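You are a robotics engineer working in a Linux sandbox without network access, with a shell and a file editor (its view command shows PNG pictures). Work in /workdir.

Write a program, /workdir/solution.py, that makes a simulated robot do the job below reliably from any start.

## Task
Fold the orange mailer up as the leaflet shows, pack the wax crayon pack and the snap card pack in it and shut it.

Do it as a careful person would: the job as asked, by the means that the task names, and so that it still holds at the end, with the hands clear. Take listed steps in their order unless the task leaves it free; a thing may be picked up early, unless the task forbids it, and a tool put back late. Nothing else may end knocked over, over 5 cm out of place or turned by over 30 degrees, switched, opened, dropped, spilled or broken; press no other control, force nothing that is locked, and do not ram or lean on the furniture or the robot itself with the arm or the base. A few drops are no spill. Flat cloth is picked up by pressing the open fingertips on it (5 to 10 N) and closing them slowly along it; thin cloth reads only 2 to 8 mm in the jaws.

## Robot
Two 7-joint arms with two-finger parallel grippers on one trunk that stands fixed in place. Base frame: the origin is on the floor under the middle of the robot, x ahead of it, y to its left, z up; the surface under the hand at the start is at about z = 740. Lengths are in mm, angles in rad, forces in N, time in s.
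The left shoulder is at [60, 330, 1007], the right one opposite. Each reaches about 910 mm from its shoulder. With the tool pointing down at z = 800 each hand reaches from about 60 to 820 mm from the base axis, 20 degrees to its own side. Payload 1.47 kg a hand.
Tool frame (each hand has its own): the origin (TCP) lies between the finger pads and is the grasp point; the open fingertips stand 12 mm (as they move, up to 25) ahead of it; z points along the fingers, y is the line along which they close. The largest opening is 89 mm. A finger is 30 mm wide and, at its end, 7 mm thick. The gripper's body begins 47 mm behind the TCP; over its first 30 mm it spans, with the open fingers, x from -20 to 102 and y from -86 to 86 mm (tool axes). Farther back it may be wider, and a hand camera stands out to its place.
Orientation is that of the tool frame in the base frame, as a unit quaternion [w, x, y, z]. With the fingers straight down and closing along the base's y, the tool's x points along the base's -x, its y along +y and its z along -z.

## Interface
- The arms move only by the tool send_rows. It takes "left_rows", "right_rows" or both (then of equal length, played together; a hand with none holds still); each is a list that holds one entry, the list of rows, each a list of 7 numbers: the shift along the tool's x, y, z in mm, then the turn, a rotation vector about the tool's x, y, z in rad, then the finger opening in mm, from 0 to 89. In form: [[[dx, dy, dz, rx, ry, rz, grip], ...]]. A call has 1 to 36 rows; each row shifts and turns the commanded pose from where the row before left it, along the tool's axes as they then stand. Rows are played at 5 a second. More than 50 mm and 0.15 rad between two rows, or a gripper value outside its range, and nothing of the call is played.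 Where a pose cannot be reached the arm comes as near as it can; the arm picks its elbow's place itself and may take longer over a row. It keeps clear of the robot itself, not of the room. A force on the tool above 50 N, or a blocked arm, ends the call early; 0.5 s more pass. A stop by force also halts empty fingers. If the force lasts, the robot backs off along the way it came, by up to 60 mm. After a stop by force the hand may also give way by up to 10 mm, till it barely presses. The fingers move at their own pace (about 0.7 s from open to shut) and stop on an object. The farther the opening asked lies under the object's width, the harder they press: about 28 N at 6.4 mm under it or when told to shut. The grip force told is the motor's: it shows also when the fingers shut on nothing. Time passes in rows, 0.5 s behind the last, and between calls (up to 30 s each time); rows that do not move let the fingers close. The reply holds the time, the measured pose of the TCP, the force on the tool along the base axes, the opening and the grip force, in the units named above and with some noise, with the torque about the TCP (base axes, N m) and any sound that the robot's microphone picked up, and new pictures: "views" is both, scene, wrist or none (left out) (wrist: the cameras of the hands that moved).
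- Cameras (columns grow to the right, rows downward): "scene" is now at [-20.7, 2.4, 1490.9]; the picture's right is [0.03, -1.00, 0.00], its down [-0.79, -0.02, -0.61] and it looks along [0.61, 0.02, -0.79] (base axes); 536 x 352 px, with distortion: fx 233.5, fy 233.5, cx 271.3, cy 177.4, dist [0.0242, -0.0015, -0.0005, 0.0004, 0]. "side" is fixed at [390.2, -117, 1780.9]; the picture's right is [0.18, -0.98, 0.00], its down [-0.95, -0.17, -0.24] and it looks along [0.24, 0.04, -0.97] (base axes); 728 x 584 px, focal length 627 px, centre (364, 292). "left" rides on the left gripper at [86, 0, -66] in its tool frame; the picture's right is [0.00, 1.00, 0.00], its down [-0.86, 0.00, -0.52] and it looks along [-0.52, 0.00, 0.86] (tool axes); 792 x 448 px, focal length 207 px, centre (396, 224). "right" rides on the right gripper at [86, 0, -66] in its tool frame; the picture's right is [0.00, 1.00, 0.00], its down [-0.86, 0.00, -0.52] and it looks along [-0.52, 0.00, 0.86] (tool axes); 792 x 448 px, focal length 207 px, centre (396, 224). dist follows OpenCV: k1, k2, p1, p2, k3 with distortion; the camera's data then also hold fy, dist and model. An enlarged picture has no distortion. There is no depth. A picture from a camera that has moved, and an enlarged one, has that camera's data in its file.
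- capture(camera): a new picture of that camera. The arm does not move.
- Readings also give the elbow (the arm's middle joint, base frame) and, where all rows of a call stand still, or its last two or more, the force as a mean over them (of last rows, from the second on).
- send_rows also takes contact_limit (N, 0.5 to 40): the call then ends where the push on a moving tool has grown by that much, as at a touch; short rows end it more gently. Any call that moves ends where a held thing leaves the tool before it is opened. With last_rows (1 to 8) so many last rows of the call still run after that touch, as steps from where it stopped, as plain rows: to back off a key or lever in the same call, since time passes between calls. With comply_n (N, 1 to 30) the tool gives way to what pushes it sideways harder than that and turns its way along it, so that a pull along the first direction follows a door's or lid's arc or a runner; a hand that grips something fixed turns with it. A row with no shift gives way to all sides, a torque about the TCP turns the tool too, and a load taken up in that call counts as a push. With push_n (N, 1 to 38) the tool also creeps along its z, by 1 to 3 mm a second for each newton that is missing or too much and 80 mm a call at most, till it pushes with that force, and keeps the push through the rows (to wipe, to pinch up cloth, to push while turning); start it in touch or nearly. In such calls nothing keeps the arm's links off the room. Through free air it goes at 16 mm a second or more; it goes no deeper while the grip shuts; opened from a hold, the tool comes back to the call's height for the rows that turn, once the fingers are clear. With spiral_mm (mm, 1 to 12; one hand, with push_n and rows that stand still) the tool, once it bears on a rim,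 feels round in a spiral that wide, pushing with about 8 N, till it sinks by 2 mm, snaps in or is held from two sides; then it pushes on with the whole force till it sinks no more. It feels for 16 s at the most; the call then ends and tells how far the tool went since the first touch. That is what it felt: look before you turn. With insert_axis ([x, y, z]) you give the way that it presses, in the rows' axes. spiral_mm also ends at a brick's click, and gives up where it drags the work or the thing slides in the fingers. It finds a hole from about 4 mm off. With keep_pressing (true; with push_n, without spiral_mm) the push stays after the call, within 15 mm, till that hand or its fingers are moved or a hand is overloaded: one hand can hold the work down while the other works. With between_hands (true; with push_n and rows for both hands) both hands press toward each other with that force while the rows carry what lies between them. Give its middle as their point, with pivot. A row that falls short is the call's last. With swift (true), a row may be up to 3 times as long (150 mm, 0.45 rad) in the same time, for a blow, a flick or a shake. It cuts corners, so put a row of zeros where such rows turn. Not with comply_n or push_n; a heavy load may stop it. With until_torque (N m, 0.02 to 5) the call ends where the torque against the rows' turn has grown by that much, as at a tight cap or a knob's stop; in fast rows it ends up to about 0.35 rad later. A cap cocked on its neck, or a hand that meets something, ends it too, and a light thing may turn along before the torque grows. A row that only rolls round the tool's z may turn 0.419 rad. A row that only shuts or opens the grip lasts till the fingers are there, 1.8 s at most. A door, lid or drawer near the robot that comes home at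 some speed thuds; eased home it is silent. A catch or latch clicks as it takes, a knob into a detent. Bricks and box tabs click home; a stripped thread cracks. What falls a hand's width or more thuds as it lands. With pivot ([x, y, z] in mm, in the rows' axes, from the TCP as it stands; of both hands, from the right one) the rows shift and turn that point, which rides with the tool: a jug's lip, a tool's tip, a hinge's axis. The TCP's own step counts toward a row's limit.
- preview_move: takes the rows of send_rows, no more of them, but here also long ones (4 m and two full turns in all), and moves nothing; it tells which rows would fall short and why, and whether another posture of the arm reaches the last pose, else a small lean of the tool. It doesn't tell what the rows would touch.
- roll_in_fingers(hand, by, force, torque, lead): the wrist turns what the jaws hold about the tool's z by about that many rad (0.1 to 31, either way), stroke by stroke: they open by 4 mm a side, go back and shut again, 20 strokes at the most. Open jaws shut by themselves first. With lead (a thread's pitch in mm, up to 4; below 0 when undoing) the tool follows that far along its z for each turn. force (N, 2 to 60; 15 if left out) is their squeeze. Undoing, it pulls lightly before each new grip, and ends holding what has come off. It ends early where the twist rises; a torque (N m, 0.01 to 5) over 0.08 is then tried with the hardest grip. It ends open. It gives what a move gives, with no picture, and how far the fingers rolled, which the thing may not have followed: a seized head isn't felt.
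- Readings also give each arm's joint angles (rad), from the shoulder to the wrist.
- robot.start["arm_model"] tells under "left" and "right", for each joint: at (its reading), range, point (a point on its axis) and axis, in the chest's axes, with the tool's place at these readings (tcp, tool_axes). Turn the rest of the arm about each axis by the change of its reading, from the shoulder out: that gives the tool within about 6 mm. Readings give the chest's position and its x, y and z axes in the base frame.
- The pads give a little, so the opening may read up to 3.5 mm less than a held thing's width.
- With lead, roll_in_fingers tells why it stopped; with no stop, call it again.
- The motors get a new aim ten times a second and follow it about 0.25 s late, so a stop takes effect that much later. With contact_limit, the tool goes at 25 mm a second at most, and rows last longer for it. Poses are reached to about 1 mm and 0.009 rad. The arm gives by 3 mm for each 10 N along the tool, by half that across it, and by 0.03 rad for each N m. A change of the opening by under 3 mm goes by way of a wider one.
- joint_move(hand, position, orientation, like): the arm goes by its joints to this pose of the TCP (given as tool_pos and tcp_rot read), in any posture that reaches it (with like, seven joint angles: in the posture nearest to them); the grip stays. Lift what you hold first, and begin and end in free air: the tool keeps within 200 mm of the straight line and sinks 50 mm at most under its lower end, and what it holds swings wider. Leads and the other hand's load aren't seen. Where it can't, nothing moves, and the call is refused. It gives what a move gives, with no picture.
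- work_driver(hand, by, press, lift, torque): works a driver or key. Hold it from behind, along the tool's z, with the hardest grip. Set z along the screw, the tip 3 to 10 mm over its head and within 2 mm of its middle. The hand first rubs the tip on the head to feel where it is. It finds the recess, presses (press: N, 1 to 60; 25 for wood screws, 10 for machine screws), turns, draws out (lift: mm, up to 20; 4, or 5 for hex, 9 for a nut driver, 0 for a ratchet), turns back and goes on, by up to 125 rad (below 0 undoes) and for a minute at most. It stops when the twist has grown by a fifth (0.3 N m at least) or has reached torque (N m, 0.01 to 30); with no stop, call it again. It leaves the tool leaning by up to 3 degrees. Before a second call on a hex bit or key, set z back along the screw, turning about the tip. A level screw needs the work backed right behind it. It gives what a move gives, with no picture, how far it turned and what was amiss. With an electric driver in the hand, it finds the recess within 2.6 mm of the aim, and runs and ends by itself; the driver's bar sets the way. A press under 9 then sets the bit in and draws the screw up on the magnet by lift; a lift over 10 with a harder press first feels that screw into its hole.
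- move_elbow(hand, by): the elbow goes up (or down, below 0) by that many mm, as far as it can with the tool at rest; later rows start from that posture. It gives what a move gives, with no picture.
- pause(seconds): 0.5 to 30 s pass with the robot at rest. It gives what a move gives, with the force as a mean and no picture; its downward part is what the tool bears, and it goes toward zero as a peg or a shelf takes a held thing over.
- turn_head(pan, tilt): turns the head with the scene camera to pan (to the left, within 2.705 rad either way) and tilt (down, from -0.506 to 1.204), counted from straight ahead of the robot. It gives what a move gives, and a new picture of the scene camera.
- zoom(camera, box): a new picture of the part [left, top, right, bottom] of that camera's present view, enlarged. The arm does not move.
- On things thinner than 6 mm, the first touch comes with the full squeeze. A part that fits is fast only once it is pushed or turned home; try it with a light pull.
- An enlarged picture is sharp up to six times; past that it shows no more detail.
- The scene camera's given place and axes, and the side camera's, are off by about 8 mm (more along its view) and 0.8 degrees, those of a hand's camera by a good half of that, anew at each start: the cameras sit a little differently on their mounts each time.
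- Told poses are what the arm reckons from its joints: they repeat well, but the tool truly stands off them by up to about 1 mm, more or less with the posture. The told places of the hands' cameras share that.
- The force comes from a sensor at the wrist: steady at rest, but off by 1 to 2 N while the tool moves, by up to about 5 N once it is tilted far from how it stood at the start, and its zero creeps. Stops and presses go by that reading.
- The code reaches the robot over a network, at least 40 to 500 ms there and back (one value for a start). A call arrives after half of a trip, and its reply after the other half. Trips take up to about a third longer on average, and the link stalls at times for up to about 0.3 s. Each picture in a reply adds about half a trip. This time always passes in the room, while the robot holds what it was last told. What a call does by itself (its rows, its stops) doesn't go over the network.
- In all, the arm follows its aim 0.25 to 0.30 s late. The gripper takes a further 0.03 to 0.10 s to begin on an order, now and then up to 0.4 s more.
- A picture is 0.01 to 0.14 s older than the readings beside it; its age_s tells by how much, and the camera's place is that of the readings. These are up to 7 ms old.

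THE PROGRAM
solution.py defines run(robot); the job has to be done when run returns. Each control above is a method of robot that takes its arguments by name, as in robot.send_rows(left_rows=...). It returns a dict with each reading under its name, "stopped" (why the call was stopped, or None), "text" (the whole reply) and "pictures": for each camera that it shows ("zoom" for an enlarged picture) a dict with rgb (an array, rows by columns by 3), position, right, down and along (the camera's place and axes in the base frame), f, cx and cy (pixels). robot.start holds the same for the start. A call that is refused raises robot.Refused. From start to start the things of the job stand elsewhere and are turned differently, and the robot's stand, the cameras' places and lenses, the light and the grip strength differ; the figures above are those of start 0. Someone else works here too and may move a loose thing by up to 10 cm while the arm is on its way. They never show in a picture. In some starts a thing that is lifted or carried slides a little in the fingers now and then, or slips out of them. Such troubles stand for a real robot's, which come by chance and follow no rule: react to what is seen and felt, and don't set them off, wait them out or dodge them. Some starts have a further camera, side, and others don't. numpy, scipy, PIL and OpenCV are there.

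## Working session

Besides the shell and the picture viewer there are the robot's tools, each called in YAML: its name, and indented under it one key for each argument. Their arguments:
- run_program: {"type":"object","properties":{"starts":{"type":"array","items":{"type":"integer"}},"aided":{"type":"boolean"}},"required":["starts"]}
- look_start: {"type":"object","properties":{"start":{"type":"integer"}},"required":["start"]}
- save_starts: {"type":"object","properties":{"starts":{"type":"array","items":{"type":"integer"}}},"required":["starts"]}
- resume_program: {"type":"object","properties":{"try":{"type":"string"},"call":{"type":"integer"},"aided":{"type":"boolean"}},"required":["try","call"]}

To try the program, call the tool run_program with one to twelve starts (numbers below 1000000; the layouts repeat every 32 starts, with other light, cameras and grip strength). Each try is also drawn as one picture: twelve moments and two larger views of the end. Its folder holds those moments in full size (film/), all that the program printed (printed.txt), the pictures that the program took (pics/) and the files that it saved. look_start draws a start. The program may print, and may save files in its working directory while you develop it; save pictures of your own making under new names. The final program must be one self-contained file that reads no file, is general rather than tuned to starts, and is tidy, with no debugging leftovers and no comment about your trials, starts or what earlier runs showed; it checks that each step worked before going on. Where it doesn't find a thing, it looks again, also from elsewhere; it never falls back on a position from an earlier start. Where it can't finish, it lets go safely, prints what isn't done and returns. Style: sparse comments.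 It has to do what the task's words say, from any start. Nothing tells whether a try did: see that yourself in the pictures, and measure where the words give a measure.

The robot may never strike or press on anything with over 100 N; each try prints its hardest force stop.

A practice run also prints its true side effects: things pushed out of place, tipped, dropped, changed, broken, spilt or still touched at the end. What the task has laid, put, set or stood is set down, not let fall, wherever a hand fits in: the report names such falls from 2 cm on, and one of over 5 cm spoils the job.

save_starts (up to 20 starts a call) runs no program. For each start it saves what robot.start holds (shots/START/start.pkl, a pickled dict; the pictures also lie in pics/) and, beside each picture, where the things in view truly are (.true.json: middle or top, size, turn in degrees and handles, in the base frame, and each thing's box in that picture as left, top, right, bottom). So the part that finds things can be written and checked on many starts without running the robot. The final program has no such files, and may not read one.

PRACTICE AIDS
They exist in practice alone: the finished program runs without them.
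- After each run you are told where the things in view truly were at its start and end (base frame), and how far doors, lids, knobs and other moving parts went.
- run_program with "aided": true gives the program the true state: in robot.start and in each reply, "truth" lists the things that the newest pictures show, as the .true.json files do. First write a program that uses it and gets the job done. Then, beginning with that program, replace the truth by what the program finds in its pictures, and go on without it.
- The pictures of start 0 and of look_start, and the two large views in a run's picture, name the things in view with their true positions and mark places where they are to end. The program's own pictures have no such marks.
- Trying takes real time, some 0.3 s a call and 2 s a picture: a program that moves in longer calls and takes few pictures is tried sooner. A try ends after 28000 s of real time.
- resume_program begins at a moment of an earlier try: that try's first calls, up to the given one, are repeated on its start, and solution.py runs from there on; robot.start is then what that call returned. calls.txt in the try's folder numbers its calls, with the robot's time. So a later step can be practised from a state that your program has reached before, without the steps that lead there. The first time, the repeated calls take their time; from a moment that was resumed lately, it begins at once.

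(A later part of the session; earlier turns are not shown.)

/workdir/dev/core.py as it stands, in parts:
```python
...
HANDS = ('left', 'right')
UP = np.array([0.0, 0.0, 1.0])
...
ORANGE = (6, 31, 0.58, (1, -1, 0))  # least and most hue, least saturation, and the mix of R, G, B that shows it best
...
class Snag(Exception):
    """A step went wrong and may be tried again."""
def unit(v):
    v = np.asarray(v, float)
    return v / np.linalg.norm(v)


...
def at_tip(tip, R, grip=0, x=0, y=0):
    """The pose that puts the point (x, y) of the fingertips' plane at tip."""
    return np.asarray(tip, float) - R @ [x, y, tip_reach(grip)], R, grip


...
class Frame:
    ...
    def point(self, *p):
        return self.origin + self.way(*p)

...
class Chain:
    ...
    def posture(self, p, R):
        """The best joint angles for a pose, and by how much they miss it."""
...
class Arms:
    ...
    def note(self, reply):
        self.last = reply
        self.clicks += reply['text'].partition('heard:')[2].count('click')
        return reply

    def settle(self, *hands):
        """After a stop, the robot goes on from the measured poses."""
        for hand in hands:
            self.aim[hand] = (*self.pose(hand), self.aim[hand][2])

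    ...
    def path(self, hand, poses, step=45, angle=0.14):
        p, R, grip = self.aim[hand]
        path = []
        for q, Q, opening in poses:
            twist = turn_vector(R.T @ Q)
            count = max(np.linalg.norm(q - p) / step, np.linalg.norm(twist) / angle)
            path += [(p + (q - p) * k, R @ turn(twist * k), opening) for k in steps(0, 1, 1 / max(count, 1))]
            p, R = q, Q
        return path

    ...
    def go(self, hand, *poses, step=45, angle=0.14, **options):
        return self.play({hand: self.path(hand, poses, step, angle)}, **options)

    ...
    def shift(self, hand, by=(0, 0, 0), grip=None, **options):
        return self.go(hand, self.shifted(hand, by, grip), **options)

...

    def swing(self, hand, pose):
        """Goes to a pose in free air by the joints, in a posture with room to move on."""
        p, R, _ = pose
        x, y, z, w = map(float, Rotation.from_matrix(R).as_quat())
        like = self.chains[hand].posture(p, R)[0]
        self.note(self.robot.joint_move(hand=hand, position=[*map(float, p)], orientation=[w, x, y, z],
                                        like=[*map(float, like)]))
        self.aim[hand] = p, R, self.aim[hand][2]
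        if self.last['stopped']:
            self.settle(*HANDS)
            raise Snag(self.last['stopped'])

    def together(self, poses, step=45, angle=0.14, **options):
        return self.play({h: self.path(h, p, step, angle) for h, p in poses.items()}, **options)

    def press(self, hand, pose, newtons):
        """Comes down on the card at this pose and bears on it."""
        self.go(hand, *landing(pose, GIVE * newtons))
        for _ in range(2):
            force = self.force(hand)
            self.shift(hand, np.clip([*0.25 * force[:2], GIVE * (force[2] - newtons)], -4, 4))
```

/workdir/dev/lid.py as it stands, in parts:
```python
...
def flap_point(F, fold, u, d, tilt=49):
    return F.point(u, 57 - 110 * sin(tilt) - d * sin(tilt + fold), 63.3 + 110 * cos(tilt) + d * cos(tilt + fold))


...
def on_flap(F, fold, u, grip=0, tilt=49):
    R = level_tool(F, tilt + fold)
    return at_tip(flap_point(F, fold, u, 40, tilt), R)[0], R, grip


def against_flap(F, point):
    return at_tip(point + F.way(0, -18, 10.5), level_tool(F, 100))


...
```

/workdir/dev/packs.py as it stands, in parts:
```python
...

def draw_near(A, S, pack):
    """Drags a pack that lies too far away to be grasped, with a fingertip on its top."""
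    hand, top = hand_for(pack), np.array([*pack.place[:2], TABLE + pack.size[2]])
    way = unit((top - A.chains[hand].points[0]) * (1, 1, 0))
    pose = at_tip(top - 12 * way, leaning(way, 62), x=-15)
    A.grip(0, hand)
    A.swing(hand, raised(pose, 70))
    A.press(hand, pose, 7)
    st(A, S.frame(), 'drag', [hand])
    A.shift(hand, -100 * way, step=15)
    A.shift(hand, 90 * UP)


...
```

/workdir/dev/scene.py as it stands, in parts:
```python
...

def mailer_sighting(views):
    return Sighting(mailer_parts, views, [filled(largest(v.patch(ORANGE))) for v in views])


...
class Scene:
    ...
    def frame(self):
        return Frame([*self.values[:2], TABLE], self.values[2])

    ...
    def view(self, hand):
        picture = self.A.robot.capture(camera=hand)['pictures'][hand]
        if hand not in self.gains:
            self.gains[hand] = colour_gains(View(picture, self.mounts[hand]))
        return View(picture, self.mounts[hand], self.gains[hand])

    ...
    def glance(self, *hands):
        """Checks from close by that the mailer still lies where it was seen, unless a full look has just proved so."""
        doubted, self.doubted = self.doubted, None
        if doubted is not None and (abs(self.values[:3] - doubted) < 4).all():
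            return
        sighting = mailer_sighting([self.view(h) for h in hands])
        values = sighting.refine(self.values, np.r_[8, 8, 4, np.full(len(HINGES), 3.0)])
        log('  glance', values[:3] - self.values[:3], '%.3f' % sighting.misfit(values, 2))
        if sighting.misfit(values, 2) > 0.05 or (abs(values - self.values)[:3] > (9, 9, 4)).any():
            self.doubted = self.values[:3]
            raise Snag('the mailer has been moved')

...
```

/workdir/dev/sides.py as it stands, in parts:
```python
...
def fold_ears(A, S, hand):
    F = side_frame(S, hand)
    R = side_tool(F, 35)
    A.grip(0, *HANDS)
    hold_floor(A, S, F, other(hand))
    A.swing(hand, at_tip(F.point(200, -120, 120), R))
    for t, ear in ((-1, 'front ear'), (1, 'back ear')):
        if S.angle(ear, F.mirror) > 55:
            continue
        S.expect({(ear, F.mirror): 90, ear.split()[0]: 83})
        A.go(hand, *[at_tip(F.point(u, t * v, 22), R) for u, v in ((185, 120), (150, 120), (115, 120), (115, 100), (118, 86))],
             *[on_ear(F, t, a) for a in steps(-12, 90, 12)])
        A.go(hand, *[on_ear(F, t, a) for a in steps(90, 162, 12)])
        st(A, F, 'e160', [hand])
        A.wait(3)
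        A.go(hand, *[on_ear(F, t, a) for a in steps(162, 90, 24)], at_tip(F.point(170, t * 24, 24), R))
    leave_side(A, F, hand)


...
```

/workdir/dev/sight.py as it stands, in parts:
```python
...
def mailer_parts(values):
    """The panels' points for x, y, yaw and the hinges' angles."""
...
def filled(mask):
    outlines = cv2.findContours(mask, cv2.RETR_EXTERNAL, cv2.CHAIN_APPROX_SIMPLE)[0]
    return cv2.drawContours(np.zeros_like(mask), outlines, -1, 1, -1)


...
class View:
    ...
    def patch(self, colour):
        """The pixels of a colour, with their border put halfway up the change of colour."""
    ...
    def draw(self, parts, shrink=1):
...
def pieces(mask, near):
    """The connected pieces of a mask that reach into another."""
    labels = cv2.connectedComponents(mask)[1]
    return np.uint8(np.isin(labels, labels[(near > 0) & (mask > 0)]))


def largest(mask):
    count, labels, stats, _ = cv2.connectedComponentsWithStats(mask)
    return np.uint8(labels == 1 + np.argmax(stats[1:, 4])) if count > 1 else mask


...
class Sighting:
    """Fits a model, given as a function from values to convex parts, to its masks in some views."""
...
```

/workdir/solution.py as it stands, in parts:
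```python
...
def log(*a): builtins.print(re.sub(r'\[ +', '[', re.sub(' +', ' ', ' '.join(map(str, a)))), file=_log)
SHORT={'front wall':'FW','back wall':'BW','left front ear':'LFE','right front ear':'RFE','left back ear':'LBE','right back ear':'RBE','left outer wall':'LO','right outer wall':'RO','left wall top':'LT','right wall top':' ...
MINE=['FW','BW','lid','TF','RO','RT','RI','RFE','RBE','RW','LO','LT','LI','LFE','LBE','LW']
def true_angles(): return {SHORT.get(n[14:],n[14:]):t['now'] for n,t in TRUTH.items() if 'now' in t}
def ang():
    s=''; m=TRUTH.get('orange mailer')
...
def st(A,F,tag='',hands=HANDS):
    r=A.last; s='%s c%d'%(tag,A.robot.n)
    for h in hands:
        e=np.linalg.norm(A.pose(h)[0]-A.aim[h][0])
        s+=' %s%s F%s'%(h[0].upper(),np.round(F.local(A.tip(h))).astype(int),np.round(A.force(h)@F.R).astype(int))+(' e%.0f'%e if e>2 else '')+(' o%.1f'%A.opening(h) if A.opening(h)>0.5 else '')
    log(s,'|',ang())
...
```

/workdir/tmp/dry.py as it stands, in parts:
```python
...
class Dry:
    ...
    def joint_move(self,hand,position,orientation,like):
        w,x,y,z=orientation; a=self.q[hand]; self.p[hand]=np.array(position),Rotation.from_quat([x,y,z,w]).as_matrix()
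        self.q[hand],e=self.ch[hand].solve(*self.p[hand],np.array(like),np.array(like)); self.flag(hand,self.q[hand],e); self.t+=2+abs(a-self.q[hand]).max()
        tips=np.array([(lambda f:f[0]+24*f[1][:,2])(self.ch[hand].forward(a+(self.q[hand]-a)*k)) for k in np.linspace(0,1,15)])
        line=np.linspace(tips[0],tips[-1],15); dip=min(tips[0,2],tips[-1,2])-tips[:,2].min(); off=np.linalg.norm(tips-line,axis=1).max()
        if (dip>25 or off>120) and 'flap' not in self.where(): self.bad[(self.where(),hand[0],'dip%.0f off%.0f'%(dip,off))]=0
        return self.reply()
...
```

View /workdir/tmp/a.png

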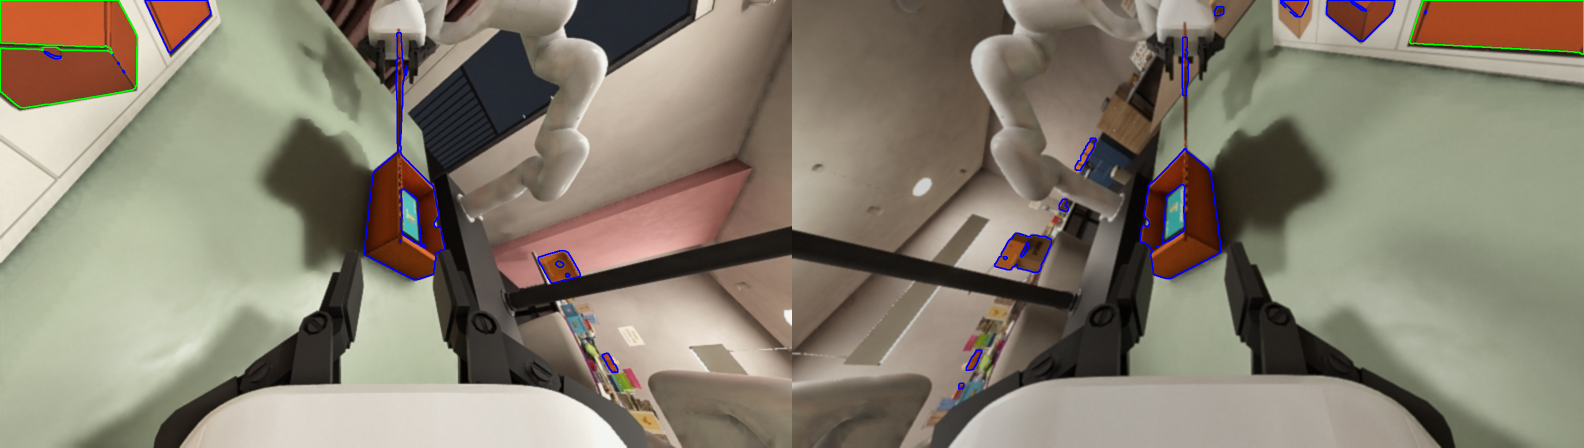

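```bash
cd /workdir && python3 - <<'P'
p='dev/scene.py'; s=open(p).read()
s=s.replace("""def mailer_sighting(views):
    return Sighting(mailer_parts, views, [filled(largest(v.patch(ORANGE))) for v in views])
""","""def mailer_sighting(views, values=None):
    \"\"\"Takes the largest orange patch for the mailer; with values, the largest one at that place.\"\"\"
    masks = [view.patch(ORANGE) for view in views]
    if values is not None:
        masks = [pieces(mask, view.draw(mailer_parts(values))) for view, mask in zip(views, masks)]
    return Sighting(mailer_parts, views, [filled(largest(mask)) for mask in masks])
""")
s=s.replace("mailer_sighting([self.view(h) for h in hands])","mailer_sighting([self.view(h) for h in hands], self.values)")
open(p,'w').write(s)
p='dev/core.py'; s=open(p).read()
old=s[s.index("    def swing(self"):s.index("    def together(")]
new='''    def swing(self, hand, pose):
        """Goes to a pose in free air by the joints; if that is refused, by way of a place beside it."""
        p, R, _ = pose
        outward = unit((p - self.chains[hand].points[0]) * (1, 1, 0))
        for detour in (0 * UP, 30 * UP + 70 * outward, 60 * UP - 50 * outward):
            try:
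                self.move_joints(hand, p + detour, R)
            except self.robot.Refused:
                log('REACH detour', hand, p, detour)
                continue
            if detour.any():
                self.shift(hand, -detour)
            return
        raise Snag('the arm finds no way to its pose')

    def move_joints(self, hand, p, R):
        x, y, z, w = map(float, Rotation.from_matrix(R).as_quat())
        like = self.chains[hand].posture(p, R)[0]
        self.note(self.robot.joint_move(hand=hand, position=[*map(float, p)], orientation=[w, x, y, z],
                                        like=[*map(float, like)]))
        self.aim[hand] = p, R, self.aim[hand][2]
        if self.last['stopped']:
            self.settle(*HANDS)
            raise Snag(self.last['stopped'])

'''
s=s.replace(old,new)
s=s.replace("""        p, R, grip = self.aim[hand]
        path = []""","""        p, R, _ = self.aim[hand]
        path = []""")
open(p,'w').write(s)
p='dev/packs.py'; s=open(p).read()
s=s.replace("def draw_near(A, S, pack)","def draw_near(A, pack)").replace("draw_near(A, S, pack)","draw_near(A, pack)").replace("    st(A, S.frame(), 'drag', [hand])\n","")
open(p,'w').write(s)
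p='dev/sides.py'; s=open(p).read()
s=s.replace("""        A.go(hand, *[at_tip(F.point(u, t * v, 22), R) for u, v in ((185, 120), (150, 120), (115, 120), (115, 100), (118, 86))],
             *[on_ear""","""        way_in = (185, 120), (150, 120), (115, 120), (115, 100), (118, 86)
        A.go(hand, *[at_tip(F.point(u, t * v, 22), R) for u, v in way_in],
             *[on_ear""")
open(p,'w').write(s)
P
python3 final.py; sed -n 1275,1282p solution.py; grep -n "misfit(self" -A8 dev/sight.py; ./mk.sh 071_start33 57 1 2
```

```text
undefined set()
1440 lines; long: [1280]
        raise Snag('the fingers missed the flap')
    A.go('right', *[on_flap(R, f, 60) for f in steps(bent, 91, 7)])
    A.wait(3)
    A.go('right', *[on_flap(R, f, 60) for f in steps(91, 51, 7)])
    A.grip(20, 'right')
    A.go('right', on_flap(R, 51, 100, 20), *[against_flap(R, flap_point(R, 25, u, 30)) for u in (100, 100, 48)], step=25)
    A.go('right', *[against_flap(R, flap_point(R, f, 48, np.interp(f, (50, 80), (38, 43)))) for f in steps(40, 128, 7)])
    for k in (1, 2, 3):
157:    def misfit(self, values, slack=0):
158-        """Area of the thing outside the model and of bare table inside it, as a share of the thing's area."""
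159-        parts, wrong = self.model(values), 0
160-        for view, (seen, bare) in zip(self.views, self.small):
161-            drawn = view.draw(parts, 4)
162-            wrong += np.count_nonzero(seen & (grown(drawn, slack) == 0))
163-            wrong += np.count_nonzero(bare & (grown(1 - drawn, slack + 1) == 0))
164-        return wrong / max(1, sum(np.count_nonzero(seen) for seen, _ in self.small))
165-
```

resume_program:
  try: "071_start33"
  call: 57
  aided: true

```text
start 33: the program ran to its end; ended at 214 s after 71 calls; force stops 0; side effects: none; picture: runs/072_start33/film.png
truly, at the start (base frame, mm): orange mailer middle [548.0, 23.0, 741.0], turned -62.0 degrees; wax crayon pack middle [678.0, 301.0, 749.0], turned 49.0 degrees; orange mailer inside top [552.0, 25.0, 743.0], turned -62.0 degrees; snap card pack middle [659.0, -326.0, 749.0], turned -93.0 degrees
truly, at the end (base frame, mm): orange mailer middle [447.0, -2.0, 741.0], turned 4.0 degrees; wax crayon pack middle [607.0, 410.0, 749.0], turned 0.0 degrees; orange mailer inside top [447.0, 2.0, 743.0], turned 4.0 degrees; snap card pack middle [605.0, -411.0, 749.0], turned -180.0 degrees; orange mailer tuck flap middle [437.0, 165.0, 889.0], turned to -0.0 degrees (shut 90.0, open 0.0); orange mailer lid middle [441.0, 100.0, 838.0], turned to -49.7 degrees (shut 90.0, open 0.0); orange mailer right lid wing middle [546.0, 107.0, 839.0], turned to 0.1 degrees (shut 90.0, open 0.0); orange mailer left lid wing middle [336.0, 94.0, 839.0], turned to 1.3 degrees (shut 90.0, open 0.0); orange mailer right back ear middle [552.0, 79.0, 771.0], turned to -40.5 degrees (shut 90.0, open 0.0); orange mailer front wall middle [451.0, -59.0, 773.0], turned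 to 89.5 degrees (shut 90.0, open 0.0); orange mailer back wall middle [444.0, 56.0, 773.0], turned to 87.6 degrees (shut 90.0, open 0.0); orange mailer right front ear middle [564.0, -61.0, 772.0], turned to -21.6 degrees (shut 90.0, open 0.0); orange mailer left front ear middle [339.0, -75.0, 772.0], turned to -21.6 degrees (shut 90.0, open 0.0); orange mailer left back ear middle [334.0, 65.0, 771.0], turned to -40.5 degrees (shut 90.0, open 0.0); orange mailer right outer wall middle [572.0, 6.0, 742.0], turned to 0.0 degrees (shut 90.0, open 0.0); orange mailer right wall top middle [607.0, 8.0, 742.0], turned to 0.0 degrees (shut 90.0, open 0.0)
truly, parts that move: orange mailer left inner wall turns from 90 (shut) to 0 (open) degrees: 0 at the start, 0 to 0 on the way, 0 at the end; orange mailer left wall top turns from 90 (shut) to 0 (open) degrees: 0 at the start, 0 to 0 on the way, 0 at the end; orange mailer left outer wall turns from 90 (shut) to 0 (open) degrees: -0 at the start, -0.5 to -0 on the way, -0.5 at the end; orange mailer left front ear turns from 90 (shut) to 0 (open) degrees: -0 at the start, -42.8 to 0.9 on the way, -21.6 at the end; orange mailer right front ear turns from 90 (shut) to 0 (open) degrees: -0 at the start, -42.8 to -0 on the way, -21.6 at the end; orange mailer left back ear turns from 90 (shut) to 0 (open) degrees: 0 at the start, -72.2 to 0.3 on the way, -40.5 at the end; orange mailer front wall turns from 90 (shut) to 0 (open) degrees: 0 at the start, 0 to 150.5 on the way, 89.5 at the end; orange mailer left lid wing turns from 90 (shut) to 0 (open) degrees: 0 at the start, 0 to 1.4 on the way, 1.3 at the end
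The mailer is folded, packed and shut.
```

```bash
cd /workdir && cut -c1-200 runs/072_start33/log.txt | head -20; python3 - <<'P'
p='/workdir/dev/lid.py'; s=open(p).read()
s=s.replace("""    A.go('right', on_flap(R, 51, 100, 20), *[against_flap(R, flap_point(R, 25, u, 30)) for u in (100, 100, 48)], step=25)
""","""    A.go('right', on_flap(R, 51, 100, 20),
         *[against_flap(R, flap_point(R, 25, u, 30)) for u in (100, 100, 48)], step=25)
""")
open(p,'w').write(s)
P
python3 final.py
```

```text
REACH detour right [313.1 -183.1 860.6] [0. 0. 0.]
 glance [1.9 1.7 0.5] 0.000
hold c68 L[-39 22 6] F[-4 1 22] e12 | 438,-43,741 y-13 t0 | 
lifted c69 R[-32 -132 12] F[0 0 0] | 438,-43,741 y-13 t0 | FW=26
aim 156 reached 149 c72 R[-32 -23 24] F[-2 -8 11] e5 | 438,-43,741 y-13 t0 | FW=146 LFE=-26 RFE=-26
aim 160 reached 151 c74 R[-32 -22 23] F[-4 -9 13] e5 | 439,-43,741 y-13 t0 | FW=149 LFE=-35 RFE=-35
aim 162 reached 152 c76 R[-32 -21 22] F[-3 -8 11] e5 | 439,-43,741 y-13 t0 | LFE=-40 RFE=-40
aim 162 reached 153 c78 R[-31 -21 22] F[-3 -7 10] e5 | 439,-43,741 y-13 t0 | 
aim 162 reached 153 c80 R[-31 -21 22] F[-3 -6 10] e5 | 439,-43,741 y-13 t0 | LFE=-43 RFE=-43
 look [434.9 -42.3 -13.3] 0.000 err [-2.1 -1.3 -0.3] 
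MARK fold up the front wall call 86 t=141 437,-41,742 y-13 t0 | FW=90 LFE=-22 RFE=-22
 glance [1.6 -0.2 0.1] 0.000
pinch c92 R[-31 -57 38] F[-1 0 0] o2.9 | 436,-43,742 y-13 t0 | 
 look [444.3 -0.6 3.7] 0.000 err [-1.7 -0.6 -0.3] 
MARK slide the mailer into place call 99 t=156 446,0,742 y4 t0 | 
 glance [1.1 -0.7 0.1] 0.000
hold c107 R[-19 -24 2] F[-3 -1 22] e13 o89.1 | 447,1,741 y4 t0 | 
lane -107.55924239090315 162.30426516318389
lifted c108 L[-20 165 28] F[0 -1 -1] | 447,1,741 y4 t0 | BW=38
aim 166 reached 151 c112 L[-19 24 24] F[-6 13 18] e9 | 449,-1,741 y4 t0 | BW=147 LBE=-28 RBE=-28 lid=-82
undefined set()
1441 lines; long: []
```

```bash
cd /workdir && python3 final.py && python3 -m py_compile solution.py && grep -n "#" solution.py | cut -c1-170; head -30 solution.py; tail -22 solution.py; grep -nE "truth|TRUTH|open\(|pickle|RESUME|log\(" solution.py; cp solution.py tmp/final_v1.py
```

```text
undefined set()
1441 lines; long: []
18:ORANGE = (6, 31, 0.58, (1, -1, 0))  # least and most hue, least saturation, and the mix of R, G, B that shows it best
19:GIVE = 0.46  # mm that a hand yields for each newton
20:BRINK = 36  # how far off the table's edge a fingertip must stay to go below it
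292:# Seeing
380:        self.plain[-80:] = False  # the gripper's housing
404:        core = (self.hue > low) & (self.hue < high + 14 * self.blown)  # overexposed orange turns yellow
687:# Sliding the mailer
689:# Fingertip places in pairs of opposite inner corners of the blank's outline, each with its way out.
760:    height = {h: max(A.tip(h)[2] - TABLE - 6 * sin(leans[h]), -0.5) - 2 for h in HANDS}  # lest they climb
778:    F.origin -= F.way(0, 37 * cos(S.angle('front')), 0)  # the pinch sets a leaning wall upright
784:    A.swing(hand, (p - F.way(0, 70, 0) * (lid_tilt(S) > -25), R, 34))  # an upright lid is in the camera's way
797:# Front and back walls
898:# Ears and side walls
1017:# Packs
1185:# Lid
1229:        fold, lean = 50, 15  # folded before and sprung back
1298:# The job
1370:        aside = np.interp(S.edge, (310, 360), (-165, -40))  # a near wrist has to stay beside its shoulder
"""Folds the mailer, packs the snap cards and the crayons in it and shuts it.

Each step slides the mailer to where it is needed, acts, and is then checked with the two hand cameras by fitting
a hinged model of the blank to the pictures. Lengths are in mm, the mailer's angles in degrees.
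"""
import re
from copy import copy

import numpy as np
import cv2
from scipy.ndimage import map_coordinates
from scipy.spatial.transform import Rotation

HANDS = ('left', 'right')
UP = np.array([0.0, 0.0, 1.0])
TABLE, CARD = 740.0, 2.5
TABLE_TINT = np.array([0.636, 0.666, 0.559])
ORANGE = (6, 31, 0.58, (1, -1, 0))  # least and most hue, least saturation, and the mix of R, G, B that shows it best
GIVE = 0.46  # mm that a hand yields for each newton
BRINK = 36  # how far off the table's edge a fingertip must stay to go below it


class Failure(Exception):
    """The job can't be finished."""


class Snag(Exception):
    """A step went wrong and may be tried again."""


                tuck_wings(A, S)
                tuck_flap(A, S, 49)
            elif lid_tilt(S) < 68:
                prop_lid(A, side_frame(S, 'left'))
                tuck_flap(A, S, lid_tilt(S))
            press_lid(A, S)
        self.achieve('shut the lid', lambda: S.angle('lid') > 84, act, 4)


def run(robot):
    job = Job(robot)
    stages = [('find the mailer', job.S.survey), ('fold up the walls', job.fold_walls),
              ('fold in the ears', job.fold_ears), ('roll in the side walls', job.roll_sides),
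              ('pack both packs', job.pack_up), ('shut the lid', job.shut)]
    for i, (_, stage) in enumerate(stages):
        try:
            stage()
        except (Failure, *job.mishaps) as reason:
            job.back_off()
            print(f'Stopped: {reason}. Not done: {", ".join(name for name, _ in stages[i:])}.')
            return
    print('The mailer is folded, packed and shut.')
```

run_program:
  starts: [1024,1025,1026,1027,1028,1029,1030,1031,1032,1033,1034]

```text
start 1024: the program ran to its end; ended at 647 s after 335 calls; force stops 0; side effects: none; picture: runs/073_start1024/film.png
truly, at the start (base frame, mm): orange mailer middle [547.0, 40.0, 741.0], turned -108.0 degrees; wax crayon pack middle [614.0, 295.0, 749.0], turned 163.0 degrees; orange mailer inside top [551.0, 39.0, 743.0], turned -108.0 degrees; snap card pack middle [696.0, -403.0, 749.0], turned 177.0 degrees; orange mailer right inner wall middle [486.0, -144.0, 741.0], turned to 0.0 degrees (shut 90.0, open 0.0); orange mailer right wall top middle [497.0, -112.0, 741.0], turned to 0.0 degrees (shut 90.0, open 0.0); orange mailer left front ear middle [501.0, 176.0, 741.0], turned to -0.0 degrees (shut 90.0, open 0.0); orange mailer front wall middle [464.0, 68.0, 741.0], turned to 0.0 degrees (shut 90.0, open 0.0); orange mailer right outer wall middle [508.0, -79.0, 741.0], turned to -0.0 degrees (shut 90.0, open 0.0); orange mailer right front ear middle [429.0, -42.0, 741.0], turned to -0.0 degrees (shut 90.0, open 0.0); orange mailer left outer wall middle [586.0, 159.0, 741.0], turned to -0.0 degrees (shut 90.0, open 0.0); orange mailer right back ear middle [593.0, -96.0, 741.0], turned to 0.0 degrees (shut 90.0, open 0.0); orange mailer left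 wall top middle [597.0, 192.0, 741.0], turned to 0.0 degrees (shut 90.0, open 0.0); orange mailer left inner wall middle [608.0, 224.0, 741.0], turned to 0.0 degrees (shut 90.0, open 0.0); orange mailer left back ear middle [666.0, 122.0, 741.0], turned to 0.0 degrees (shut 90.0, open 0.0); orange mailer back wall middle [631.0, 12.0, 741.0], turned to -0.0 degrees (shut 90.0, open 0.0)
truly, at the end (base frame, mm): orange mailer middle [485.0, 3.0, 741.0], turned -89.0 degrees; wax crayon pack middle [485.0, 6.0, 771.0], turned 91.0 degrees; orange mailer inside top [489.0, 3.0, 743.0], turned -89.0 degrees; snap card pack middle [483.0, 2.0, 752.0], turned -179.0 degrees; orange mailer left wall top middle [484.0, 93.0, 805.0], turned to 89.7 degrees (shut 90.0, open 0.0); orange mailer right wall top middle [487.0, -88.0, 805.0], turned to 90.1 degrees (shut 90.0, open 0.0); orange mailer left outer wall middle [484.0, 96.0, 773.0], turned to 89.6 degrees (shut 90.0, open 0.0); orange mailer left back ear middle [515.0, 93.0, 771.0], turned to 89.5 degrees (shut 90.0, open 0.0); orange mailer right outer wall middle [487.0, -91.0, 773.0], turned to 89.6 degrees (shut 90.0, open 0.0); orange mailer left lid wing middle [486.0, 85.0, 779.0], turned to 89.0 degrees (shut 90.0, open 0.0); orange mailer left inner wall middle [484.0, 89.0, 774.0], turned to 89.7 degrees (shut 90.0, open 0.0); orange mailer right back ear middle [518.0, -87.0, 771.0], turned to 89.5 degrees (shut 90.0, open 0.0); orange mailer right lid wing middle [489.0, -80.0, 779.0], turned to 89.0 degrees (shut 90.0, open 0.0); orange mailer right inner wall middle [487.0, -84.0, 774.0], turned to 89.2 degrees (shut 90.0, open 0.0); orange mailer left front ear middle [452.0, 92.0, 772.0], turned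 to 89.5 degrees (shut 90.0, open 0.0); orange mailer right front ear middle [455.0, -88.0, 772.0], turned to 89.5 degrees (shut 90.0, open 0.0)
truly, parts that move: orange mailer right inner wall turns from 90 (shut) to 0 (open) degrees: 0 at the start, 0 to 108.6 on the way, 89.2 at the end; orange mailer right wall top turns from 90 (shut) to 0 (open) degrees: 0 at the start, 0 to 99.2 on the way, 90.1 at the end; orange mailer left front ear turns from 90 (shut) to 0 (open) degrees: -0 at the start, -50.2 to 157.8 on the way, 89.5 at the end; orange mailer front wall turns from 90 (shut) to 0 (open) degrees: 0 at the start, 0 to 152.5 on the way, 89.6 at the end; orange mailer right outer wall turns from 90 (shut) to 0 (open) degrees: -0 at the start, -0.4 to 90.4 on the way, 89.6 at the end; orange mailer right front ear turns from 90 (shut) to 0 (open) degrees: -0 at the start, -50.2 to 157.3 on the way, 89.5 at the end; orange mailer left outer wall turns from 90 (shut) to 0 (open) degrees: -0 at the start, -0 to 90.4 on the way, 89.6 at the end; orange mailer right back ear turns from 90 (shut) to 0 (open) degrees: 0 at the start, -70.8 to 155.8 on the way, 89.5 at the end
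The mailer is folded, packed and shut.

start 1025: the program ran to its end; ended at 668 s after 354 calls; force stops 0; side effects: none; picture: runs/073_start1025/film.png
truly, at the start (base frame, mm): orange mailer middle [548.0, 23.0, 741.0], turned -62.0 degrees; wax crayon pack middle [678.0, 301.0, 749.0], turned 49.0 degrees; orange mailer inside top [552.0, 25.0, 743.0], turned -62.0 degrees; snap card pack middle [659.0, -326.0, 749.0], turned -93.0 degrees; orange mailer right front ear middle [527.0, -119.0, 741.0], turned to -0.0 degrees (shut 90.0, open 0.0); orange mailer front wall middle [471.0, -19.0, 741.0], turned to 0.0 degrees (shut 90.0, open 0.0); orange mailer right outer wall middle [608.0, -87.0, 741.0], turned to -0.0 degrees (shut 90.0, open 0.0); orange mailer right wall top middle [624.0, -118.0, 741.0], turned to 0.0 degrees (shut 90.0, open 0.0); orange mailer right inner wall middle [640.0, -148.0, 741.0], turned to 0.0 degrees (shut 90.0, open 0.0); orange mailer left front ear middle [417.0, 83.0, 741.0], turned to -0.0 degrees (shut 90.0, open 0.0); orange mailer right back ear middle [679.0, -37.0, 741.0], turned to 0.0 degrees (shut 90.0, open 0.0); orange mailer back wall middle [626.0, 65.0, 741.0], turned to -0.0 degrees (shut 90.0, open 0.0); orange mailer left outer wall middle [489.0, 133.0, 741.0], turned to -0.0 degrees (shut 90.0, open 0.0); orange mailer left wall top middle [472.0, 164.0, 741.0], turned to 0.0 degrees (shut 90.0, open 0.0); orange mailer left back ear middle [570.0, 165.0, 741.0], turned to 0.0 degrees (shut 90.0, open 0.0); orange mailer left inner wall middle [456.0, 194.0, 741.0], turned to 0.0 degrees (shut 90.0, open 0.0)
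truly, at the end (base frame, mm): orange mailer middle [484.0, 2.0, 741.0], turned -89.0 degrees; wax crayon pack middle [482.0, 3.0, 771.0], turned -89.0 degrees; orange mailer inside top [488.0, 2.0, 743.0], turned -89.0 degrees; snap card pack middle [484.0, -1.0, 752.0], turned -178.0 degrees; orange mailer left wall top middle [482.0, 92.0, 805.0], turned to 90.2 degrees (shut 90.0, open 0.0); orange mailer right wall top middle [486.0, -88.0, 805.0], turned to 89.8 degrees (shut 90.0, open 0.0); orange mailer left outer wall middle [481.0, 95.0, 773.0], turned to 89.6 degrees (shut 90.0, open 0.0); orange mailer right outer wall middle [486.0, -92.0, 773.0], turned to 89.6 degrees (shut 90.0, open 0.0); orange mailer left back ear middle [512.0, 93.0, 771.0], turned to 89.5 degrees (shut 90.0, open 0.0); orange mailer left lid wing middle [483.0, 84.0, 779.0], turned to 89.0 degrees (shut 90.0, open 0.0); orange mailer right back ear middle [517.0, -88.0, 771.0], turned to 89.5 degrees (shut 90.0, open 0.0); orange mailer left inner wall middle [482.0, 88.0, 774.0], turned to 89.2 degrees (shut 90.0, open 0.0); orange mailer right lid wing middle [487.0, -81.0, 779.0], turned to 89.0 degrees (shut 90.0, open 0.0); orange mailer right inner wall middle [486.0, -85.0, 774.0], turned to 89.5 degrees (shut 90.0, open 0.0); orange mailer right front ear middle [454.0, -89.0, 772.0], turned to 89.5 degrees (shut 90.0, open 0.0); orange mailer left front ear middle [450.0, 91.0, 772.0], turned to 89.5 degrees (shut 90.0, open 0.0)
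truly, parts that move: orange mailer right front ear turns from 90 (shut) to 0 (open) degrees: -0 at the start, -45.6 to 155.1 on the way, 89.5 at the end; orange mailer front wall turns from 90 (shut) to 0 (open) degrees: 0 at the start, 0 to 151.3 on the way, 89.1 at the end; orange mailer right outer wall turns from 90 (shut) to 0 (open) degrees: -0 at the start, -0 to 90.4 on the way, 89.6 at the end; orange mailer right wall top turns from 90 (shut) to 0 (open) degrees: 0 at the start, 0 to 99 on the way, 89.8 at the end; orange mailer right inner wall turns from 90 (shut) to 0 (open) degrees: 0 at the start, 0 to 108.8 on the way, 89.5 at the end; orange mailer left front ear turns from 90 (shut) to 0 (open) degrees: -0 at the start, -45.6 to 160.2 on the way, 89.5 at the end; orange mailer right back ear turns from 90 (shut) to 0 (open) degrees: 0 at the start, -75 to 155.6 on the way, 89.5 at the end; orange mailer back wall turns from 90 (shut) to 0 (open) degrees: -0 at the start, -0 to 160 on the way, 91.2 at the end
The mailer is folded, packed and shut.

start 1026: the program ran to its end; ended at 659 s after 352 calls; force stops 0; side effects: none; picture: runs/073_start1026/film.png
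truly, at the start (base frame, mm): orange mailer middle [553.0, 85.0, 741.0], turned -84.0 degrees; wax crayon pack middle [682.0, 291.0, 749.0], turned 33.0 degrees; orange mailer inside top [557.0, 85.0, 743.0], turned -84.0 degrees; snap card pack middle [474.0, -289.0, 749.0], turned 25.0 degrees; orange mailer right front ear middle [480.0, -39.0, 741.0], turned to -0.0 degrees (shut 90.0, open 0.0); orange mailer right inner wall middle [574.0, -108.0, 741.0], turned to 0.0 degrees (shut 90.0, open 0.0); orange mailer right wall top middle [571.0, -74.0, 741.0], turned to 0.0 degrees (shut 90.0, open 0.0); orange mailer right outer wall middle [567.0, -39.0, 741.0], turned to -0.0 degrees (shut 90.0, open 0.0); orange mailer front wall middle [466.0, 75.0, 741.0], turned to 0.0 degrees (shut 90.0, open 0.0); orange mailer right back ear middle [652.0, -20.0, 741.0], turned to 0.0 degrees (shut 90.0, open 0.0); orange mailer back wall middle [641.0, 95.0, 741.0], turned to -0.0 degrees (shut 90.0, open 0.0)
truly, at the end (base frame, mm): orange mailer middle [486.0, 1.0, 741.0], turned -88.0 degrees; wax crayon pack middle [485.0, 0.0, 771.0], turned -88.0 degrees; orange mailer inside top [490.0, 1.0, 743.0], turned -88.0 degrees; snap card pack middle [487.0, -1.0, 752.0], turned 2.0 degrees; orange mailer left wall top middle [483.0, 91.0, 804.0], turned to 93.0 degrees (shut 90.0, open 0.0); orange mailer right wall top middle [488.0, -89.0, 805.0], turned to 89.7 degrees (shut 90.0, open 0.0); orange mailer left outer wall middle [483.0, 95.0, 773.0], turned to 89.6 degrees (shut 90.0, open 0.0); orange mailer right outer wall middle [488.0, -92.0, 773.0], turned to 89.6 degrees (shut 90.0, open 0.0); orange mailer left back ear middle [514.0, 92.0, 771.0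], turned to 89.5 degrees (shut 90.0, open 0.0); orange mailer left lid wing middle [484.0, 84.0, 779.0], turned to 89.0 degrees (shut 90.0, open 0.0); orange mailer right lid wing middle [489.0, -81.0, 779.0], turned to 89.0 degrees (shut 90.0, open 0.0); orange mailer right back ear middle [519.0, -88.0, 771.0], turned to 89.5 degrees (shut 90.0, open 0.0); orange mailer left inner wall middle [483.0, 88.0, 773.0], turned to 86.3 degrees (shut 90.0, open 0.0); orange mailer right inner wall middle [488.0, -85.0, 774.0], turned to 89.7 degrees (shut 90.0, open 0.0); orange mailer right front ear middle [456.0, -90.0, 772.0], turned to 89.5 degrees (shut 90.0, open 0.0); orange mailer left front ear middle [451.0, 90.0, 772.0], turned to 89.5 degrees (shut 90.0, open 0.0)
truly, parts that move: orange mailer right front ear turns from 90 (shut) to 0 (open) degrees: -0 at the start, -40.3 to 157.8 on the way, 89.5 at the end; orange mailer right inner wall turns from 90 (shut) to 0 (open) degrees: 0 at the start, 0 to 108.7 on the way, 89.7 at the end; orange mailer right wall top turns from 90 (shut) to 0 (open) degrees: 0 at the start, 0 to 99.2 on the way, 89.7 at the end; orange mailer right outer wall turns from 90 (shut) to 0 (open) degrees: -0 at the start, -0 to 90.4 on the way, 89.6 at the end; orange mailer front wall turns from 90 (shut) to 0 (open) degrees: 0 at the start, 0 to 149.9 on the way, 89.1 at the end; orange mailer right back ear turns from 90 (shut) to 0 (open) degrees: 0 at the start, -73.7 to 154.5 on the way, 89.5 at the end; orange mailer back wall turns from 90 (shut) to 0 (open) degrees: -0 at the start, -0 to 159.6 on the way, 91.2 at the end; orange mailer left front ear turns from 90 (shut) to 0 (open) degrees: -0 at the start, -40.3 to 159.3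 on the way, 89.5 at the end
The mailer is folded, packed and shut.

start 1027: the program ran to its end; ended at 760 s after 372 calls; force stops 0; side effects: none; picture: runs/073_start1027/film.png
truly, at the start (base frame, mm): orange mailer middle [602.0, 76.0, 741.0], turned 70.0 degrees; wax crayon pack middle [543.0, 352.0, 749.0], turned -143.0 degrees; orange mailer inside top [598.0, 77.0, 743.0], turned 70.0 degrees; snap card pack middle [508.0, -317.0, 749.0], turned -172.0 degrees; orange mailer left inner wall middle [537.0, -107.0, 741.0], turned to 0.0 degrees (shut 90.0, open 0.0); orange mailer left wall top middle [548.0, -75.0, 741.0], turned to 0.0 degrees (shut 90.0, open 0.0); orange mailer left back ear middle [482.0, -3.0, 741.0], turned to 0.0 degrees (shut 90.0, open 0.0); orange mailer left outer wall middle [560.0, -42.0, 741.0], turned to -0.0 degrees (shut 90.0, open 0.0); orange mailer left lid wing middle [402.0, 36.0, 741.0], turned to 0.0 degrees (shut 90.0, open 0.0); orange mailer right lid wing middle [473.0, 234.0, 741.0], turned to 0.0 degrees (shut 90.0, open 0.0); orange mailer left front ear middle [645.0, -62.0, 741.0], turned to -0.0 degrees (shut 90.0, open 0.0); orange mailer tuck flap middle [360.0, 162.0, 741.0], turned to -0.0 degrees (shut 90.0, open 0.0); orange mailer lid middle [438.0, 135.0, 741.0], turned to -0.0 degrees (shut 90.0, open 0.0); orange mailer right back ear middle [559.0, 213.0, 741.0], turned to 0.0 degrees (shut 90.0, open 0.0); orange mailer back wall middle [519.0, 106.0, 741.0], turned to -0.0 degrees (shut 90.0, open 0.0); orange mailer front wall middle [685.0, 46.0, 741.0], turned to 0.0 degrees (shut 90.0, open 0.0)
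truly, at the end (base frame, mm): orange mailer middle [486.0, 2.0, 741.0], turned -88.0 degrees; wax crayon pack middle [483.0, 1.0, 771.0], turned 91.0 degrees; orange mailer inside top [490.0, 2.0, 743.0], turned -88.0 degrees; snap card pack middle [481.0, 0.0, 752.0], turned -179.0 degrees; orange mailer left wall top middle [483.0, 92.0, 804.0], turned to 90.9 degrees (shut 90.0, open 0.0); orange mailer right wall top middle [489.0, -89.0, 804.0], turned to 92.8 degrees (shut 90.0, open 0.0); orange mailer left outer wall middle [483.0, 95.0, 773.0], turned to 89.6 degrees (shut 90.0, open 0.0); orange mailer left back ear middle [514.0, 93.0, 771.0], turned to 89.5 degrees (shut 90.0, open 0.0); orange mailer right outer wall middle [489.0, -92.0, 773.0], turned to 89.6 degrees (shut 90.0, open 0.0); orange mailer left lid wing middle [484.0, 84.0, 779.0], turned to 89.0 degrees (shut 90.0, open 0.0); orange mailer left inner wall middle [483.0, 88.0, 773.0], turned to 88.5 degrees (shut 90.0, open 0.0); orange mailer right lid wing middle [489.0, -81.0, 779.0], turned to 89.0 degrees (shut 90.0, open 0.0); orange mailer right inner wall middle [488.0, -85.0, 773.0], turned to 86.6 degrees (shut 90.0, open 0.0); orange mailer right front ear middle [457.0, -89.0, 772.0], turned to 89.5 degrees (shut 90.0, open 0.0); orange mailer left front ear middle [451.0, 91.0, 772.0], turned to 89.5 degrees (shut 90.0, open 0.0); orange mailer lid middle [486.0, 2.0, 802.0], turned to 91.2 degrees (shut 90.0, open 0.0)
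truly, parts that move: orange mailer left inner wall turns from 90 (shut) to 0 (open) degrees: 0 at the start, 0 to 108.8 on the way, 88.5 at the end; orange mailer left wall top turns from 90 (shut) to 0 (open) degrees: 0 at the start, 0 to 98.9 on the way, 90.9 at the end; orange mailer left back ear turns from 90 (shut) to 0 (open) degrees: 0 at the start, -74.5 to 156.4 on the way, 89.5 at the end; orange mailer left outer wall turns from 90 (shut) to 0 (open) degrees: -0 at the start, -0.8 to 90.4 on the way, 89.6 at the end; orange mailer left lid wing turns from 90 (shut) to 0 (open) degrees: 0 at the start, -0.4 to 92.8 on the way, 89 at the end; orange mailer right lid wing turns from 90 (shut) to 0 (open) degrees: 0 at the start, -0.7 to 92.8 on the way, 89 at the end; orange mailer left front ear turns from 90 (shut) to 0 (open) degrees: -0 at the start, -53.3 to 158.1 on the way, 89.5 at the end; orange mailer tuck flap turns from 90 (shut) to 0 (open) degrees: -0 at the start, -0.3 to 120.1 on the way, 88.4 at the end
pack the wax crayon pack: the wax crayon pack has slid in the fingers
The mailer is folded, packed and shut.

start 1028: the program ran to its end; ended at 681 s after 368 calls; force stops 0; side effects: none; picture: runs/073_start1028/film.png
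truly, at the start (base frame, mm): orange mailer middle [426.0, -2.0, 741.0], turned -115.0 degrees; wax crayon pack middle [523.0, 321.0, 749.0], turned -63.0 degrees; orange mailer inside top [430.0, -4.0, 743.0], turned -115.0 degrees; snap card pack middle [560.0, -361.0, 749.0], turned 35.0 degrees; orange mailer left front ear middle [396.0, 138.0, 741.0], turned to -0.0 degrees (shut 90.0, open 0.0); orange mailer left wall top middle [493.0, 143.0, 741.0], turned to 0.0 degrees (shut 90.0, open 0.0); orange mailer left outer wall middle [479.0, 111.0, 741.0], turned to -0.0 degrees (shut 90.0, open 0.0); orange mailer left inner wall middle [508.0, 174.0, 741.0], turned to 0.0 degrees (shut 90.0, open 0.0); orange mailer right outer wall middle [373.0, -116.0, 741.0], turned to -0.0 degrees (shut 90.0, open 0.0); orange mailer right wall top middle [359.0, -147.0, 741.0], turned to 0.0 degrees (shut 90.0, open 0.0); orange mailer right inner wall middle [344.0, -179.0, 741.0], turned to 0.0 degrees (shut 90.0, open 0.0); orange mailer right back ear middle [456.0, -143.0, 741.0], turned to 0.0 degrees (shut 90.0, open 0.0); orange mailer right front ear middle [299.0, -70.0, 741.0], turned to -0.0 degrees (shut 90.0, open 0.0); orange mailer front wall middle [347.0, 34.0, 741.0], turned to 0.0 degrees (shut 90.0, open 0.0); orange mailer left back ear middle [553.0, 65.0, 741.0], turned to 0.0 degrees (shut 90.0, open 0.0); orange mailer back wall middle [506.0, -40.0, 741.0], turned to -0.0 degrees (shut 90.0, open 0.0)
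truly, at the end (base frame, mm): orange mailer middle [484.0, 1.0, 741.0], turned -89.0 degrees; wax crayon pack middle [480.0, 1.0, 771.0], turned -89.0 degrees; orange mailer inside top [488.0, 1.0, 743.0], turned -89.0 degrees; snap card pack middle [480.0, 0.0, 752.0], turned 2.0 degrees; orange mailer left wall top middle [483.0, 91.0, 804.0], turned to 93.0 degrees (shut 90.0, open 0.0); orange mailer right wall top middle [486.0, -89.0, 804.0], turned to 93.2 degrees (shut 90.0, open 0.0); orange mailer left outer wall middle [483.0, 95.0, 773.0], turned to 89.6 degrees (shut 90.0, open 0.0); orange mailer right outer wall middle [486.0, -92.0, 773.0], turned to 89.6 degrees (shut 90.0, open 0.0); orange mailer left back ear middle [514.0, 92.0, 771.0], turned to 89.5 degrees (shut 90.0, open 0.0); orange mailer left lid wing middle [484.0, 84.0, 779.0], turned to 89.0 degrees (shut 90.0, open 0.0); orange mailer left inner wall middle [483.0, 88.0, 773.0], turned to 86.4 degrees (shut 90.0, open 0.0); orange mailer right back ear middle [517.0, -88.0, 771.0], turned to 89.5 degrees (shut 90.0, open 0.0); orange mailer right lid wing middle [487.0, -81.0, 779.0], turned to 89.0 degrees (shut 90.0, open 0.0); orange mailer right inner wall middle [486.0, -85.0, 773.0], turned to 86.2 degrees (shut 90.0, open 0.0); orange mailer left front ear middle [451.0, 91.0, 772.0], turned to 89.5 degrees (shut 90.0, open 0.0); orange mailer right front ear middle [454.0, -89.0, 772.0], turned to 89.5 degrees (shut 90.0, open 0.0)
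truly, parts that move: orange mailer left front ear turns from 90 (shut) to 0 (open) degrees: -0 at the start, -50.1 to 161.3 on the way, 89.5 at the end; orange mailer left wall top turns from 90 (shut) to 0 (open) degrees: 0 at the start, 0 to 99.1 on the way, 93 at the end; orange mailer left outer wall turns from 90 (shut) to 0 (open) degrees: -0 at the start, -0 to 90.4 on the way, 89.6 at the end; orange mailer left inner wall turns from 90 (shut) to 0 (open) degrees: 0 at the start, 0 to 108 on the way, 86.4 at the end; orange mailer right outer wall turns from 90 (shut) to 0 (open) degrees: -0 at the start, -0.4 to 90.4 on the way, 89.6 at the end; orange mailer right wall top turns from 90 (shut) to 0 (open) degrees: 0 at the start, 0 to 99.1 on the way, 93.2 at the end; orange mailer right inner wall turns from 90 (shut) to 0 (open) degrees: 0 at the start, 0 to 108.8 on the way, 86.2 at the end; orange mailer right back ear turns from 90 (shut) to 0 (open) degrees: 0 at the start, -73.7 to 152.1 on the way, 89.5 at the end
pack the snap card pack: the snap card pack has slid in the fingers
The mailer is folded, packed and shut.

start 1029: the program ran to its end; ended at 710 s after 365 calls; force stops 0; side effects: none; picture: runs/073_start1029/film.png
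truly, at the start (base frame, mm): orange mailer middle [599.0, 115.0, 741.0], turned -113.0 degrees; wax crayon pack middle [598.0, 345.0, 749.0], turned -144.0 degrees; orange mailer inside top [603.0, 113.0, 743.0], turned -113.0 degrees; snap card pack middle [484.0, -333.0, 749.0], turned 54.0 degrees; orange mailer right inner wall middle [524.0, -64.0, 741.0], turned to 0.0 degrees (shut 90.0, open 0.0); orange mailer right wall top middle [537.0, -33.0, 741.0], turned to 0.0 degrees (shut 90.0, open 0.0); orange mailer right outer wall middle [551.0, -1.0, 741.0], turned to -0.0 degrees (shut 90.0, open 0.0); orange mailer right front ear middle [475.0, 42.0, 741.0], turned to -0.0 degrees (shut 90.0, open 0.0); orange mailer right back ear middle [635.0, -25.0, 741.0], turned to 0.0 degrees (shut 90.0, open 0.0); orange mailer front wall middle [518.0, 149.0, 741.0], turned to 0.0 degrees (shut 90.0, open 0.0); orange mailer right lid wing middle [720.0, -50.0, 741.0], turned to 0.0 degrees (shut 90.0, open 0.0); orange mailer back wall middle [680.0, 81.0, 741.0], turned to -0.0 degrees (shut 90.0, open 0.0); orange mailer lid middle [760.0, 47.0, 741.0], turned to -0.0 degrees (shut 90.0, open 0.0)
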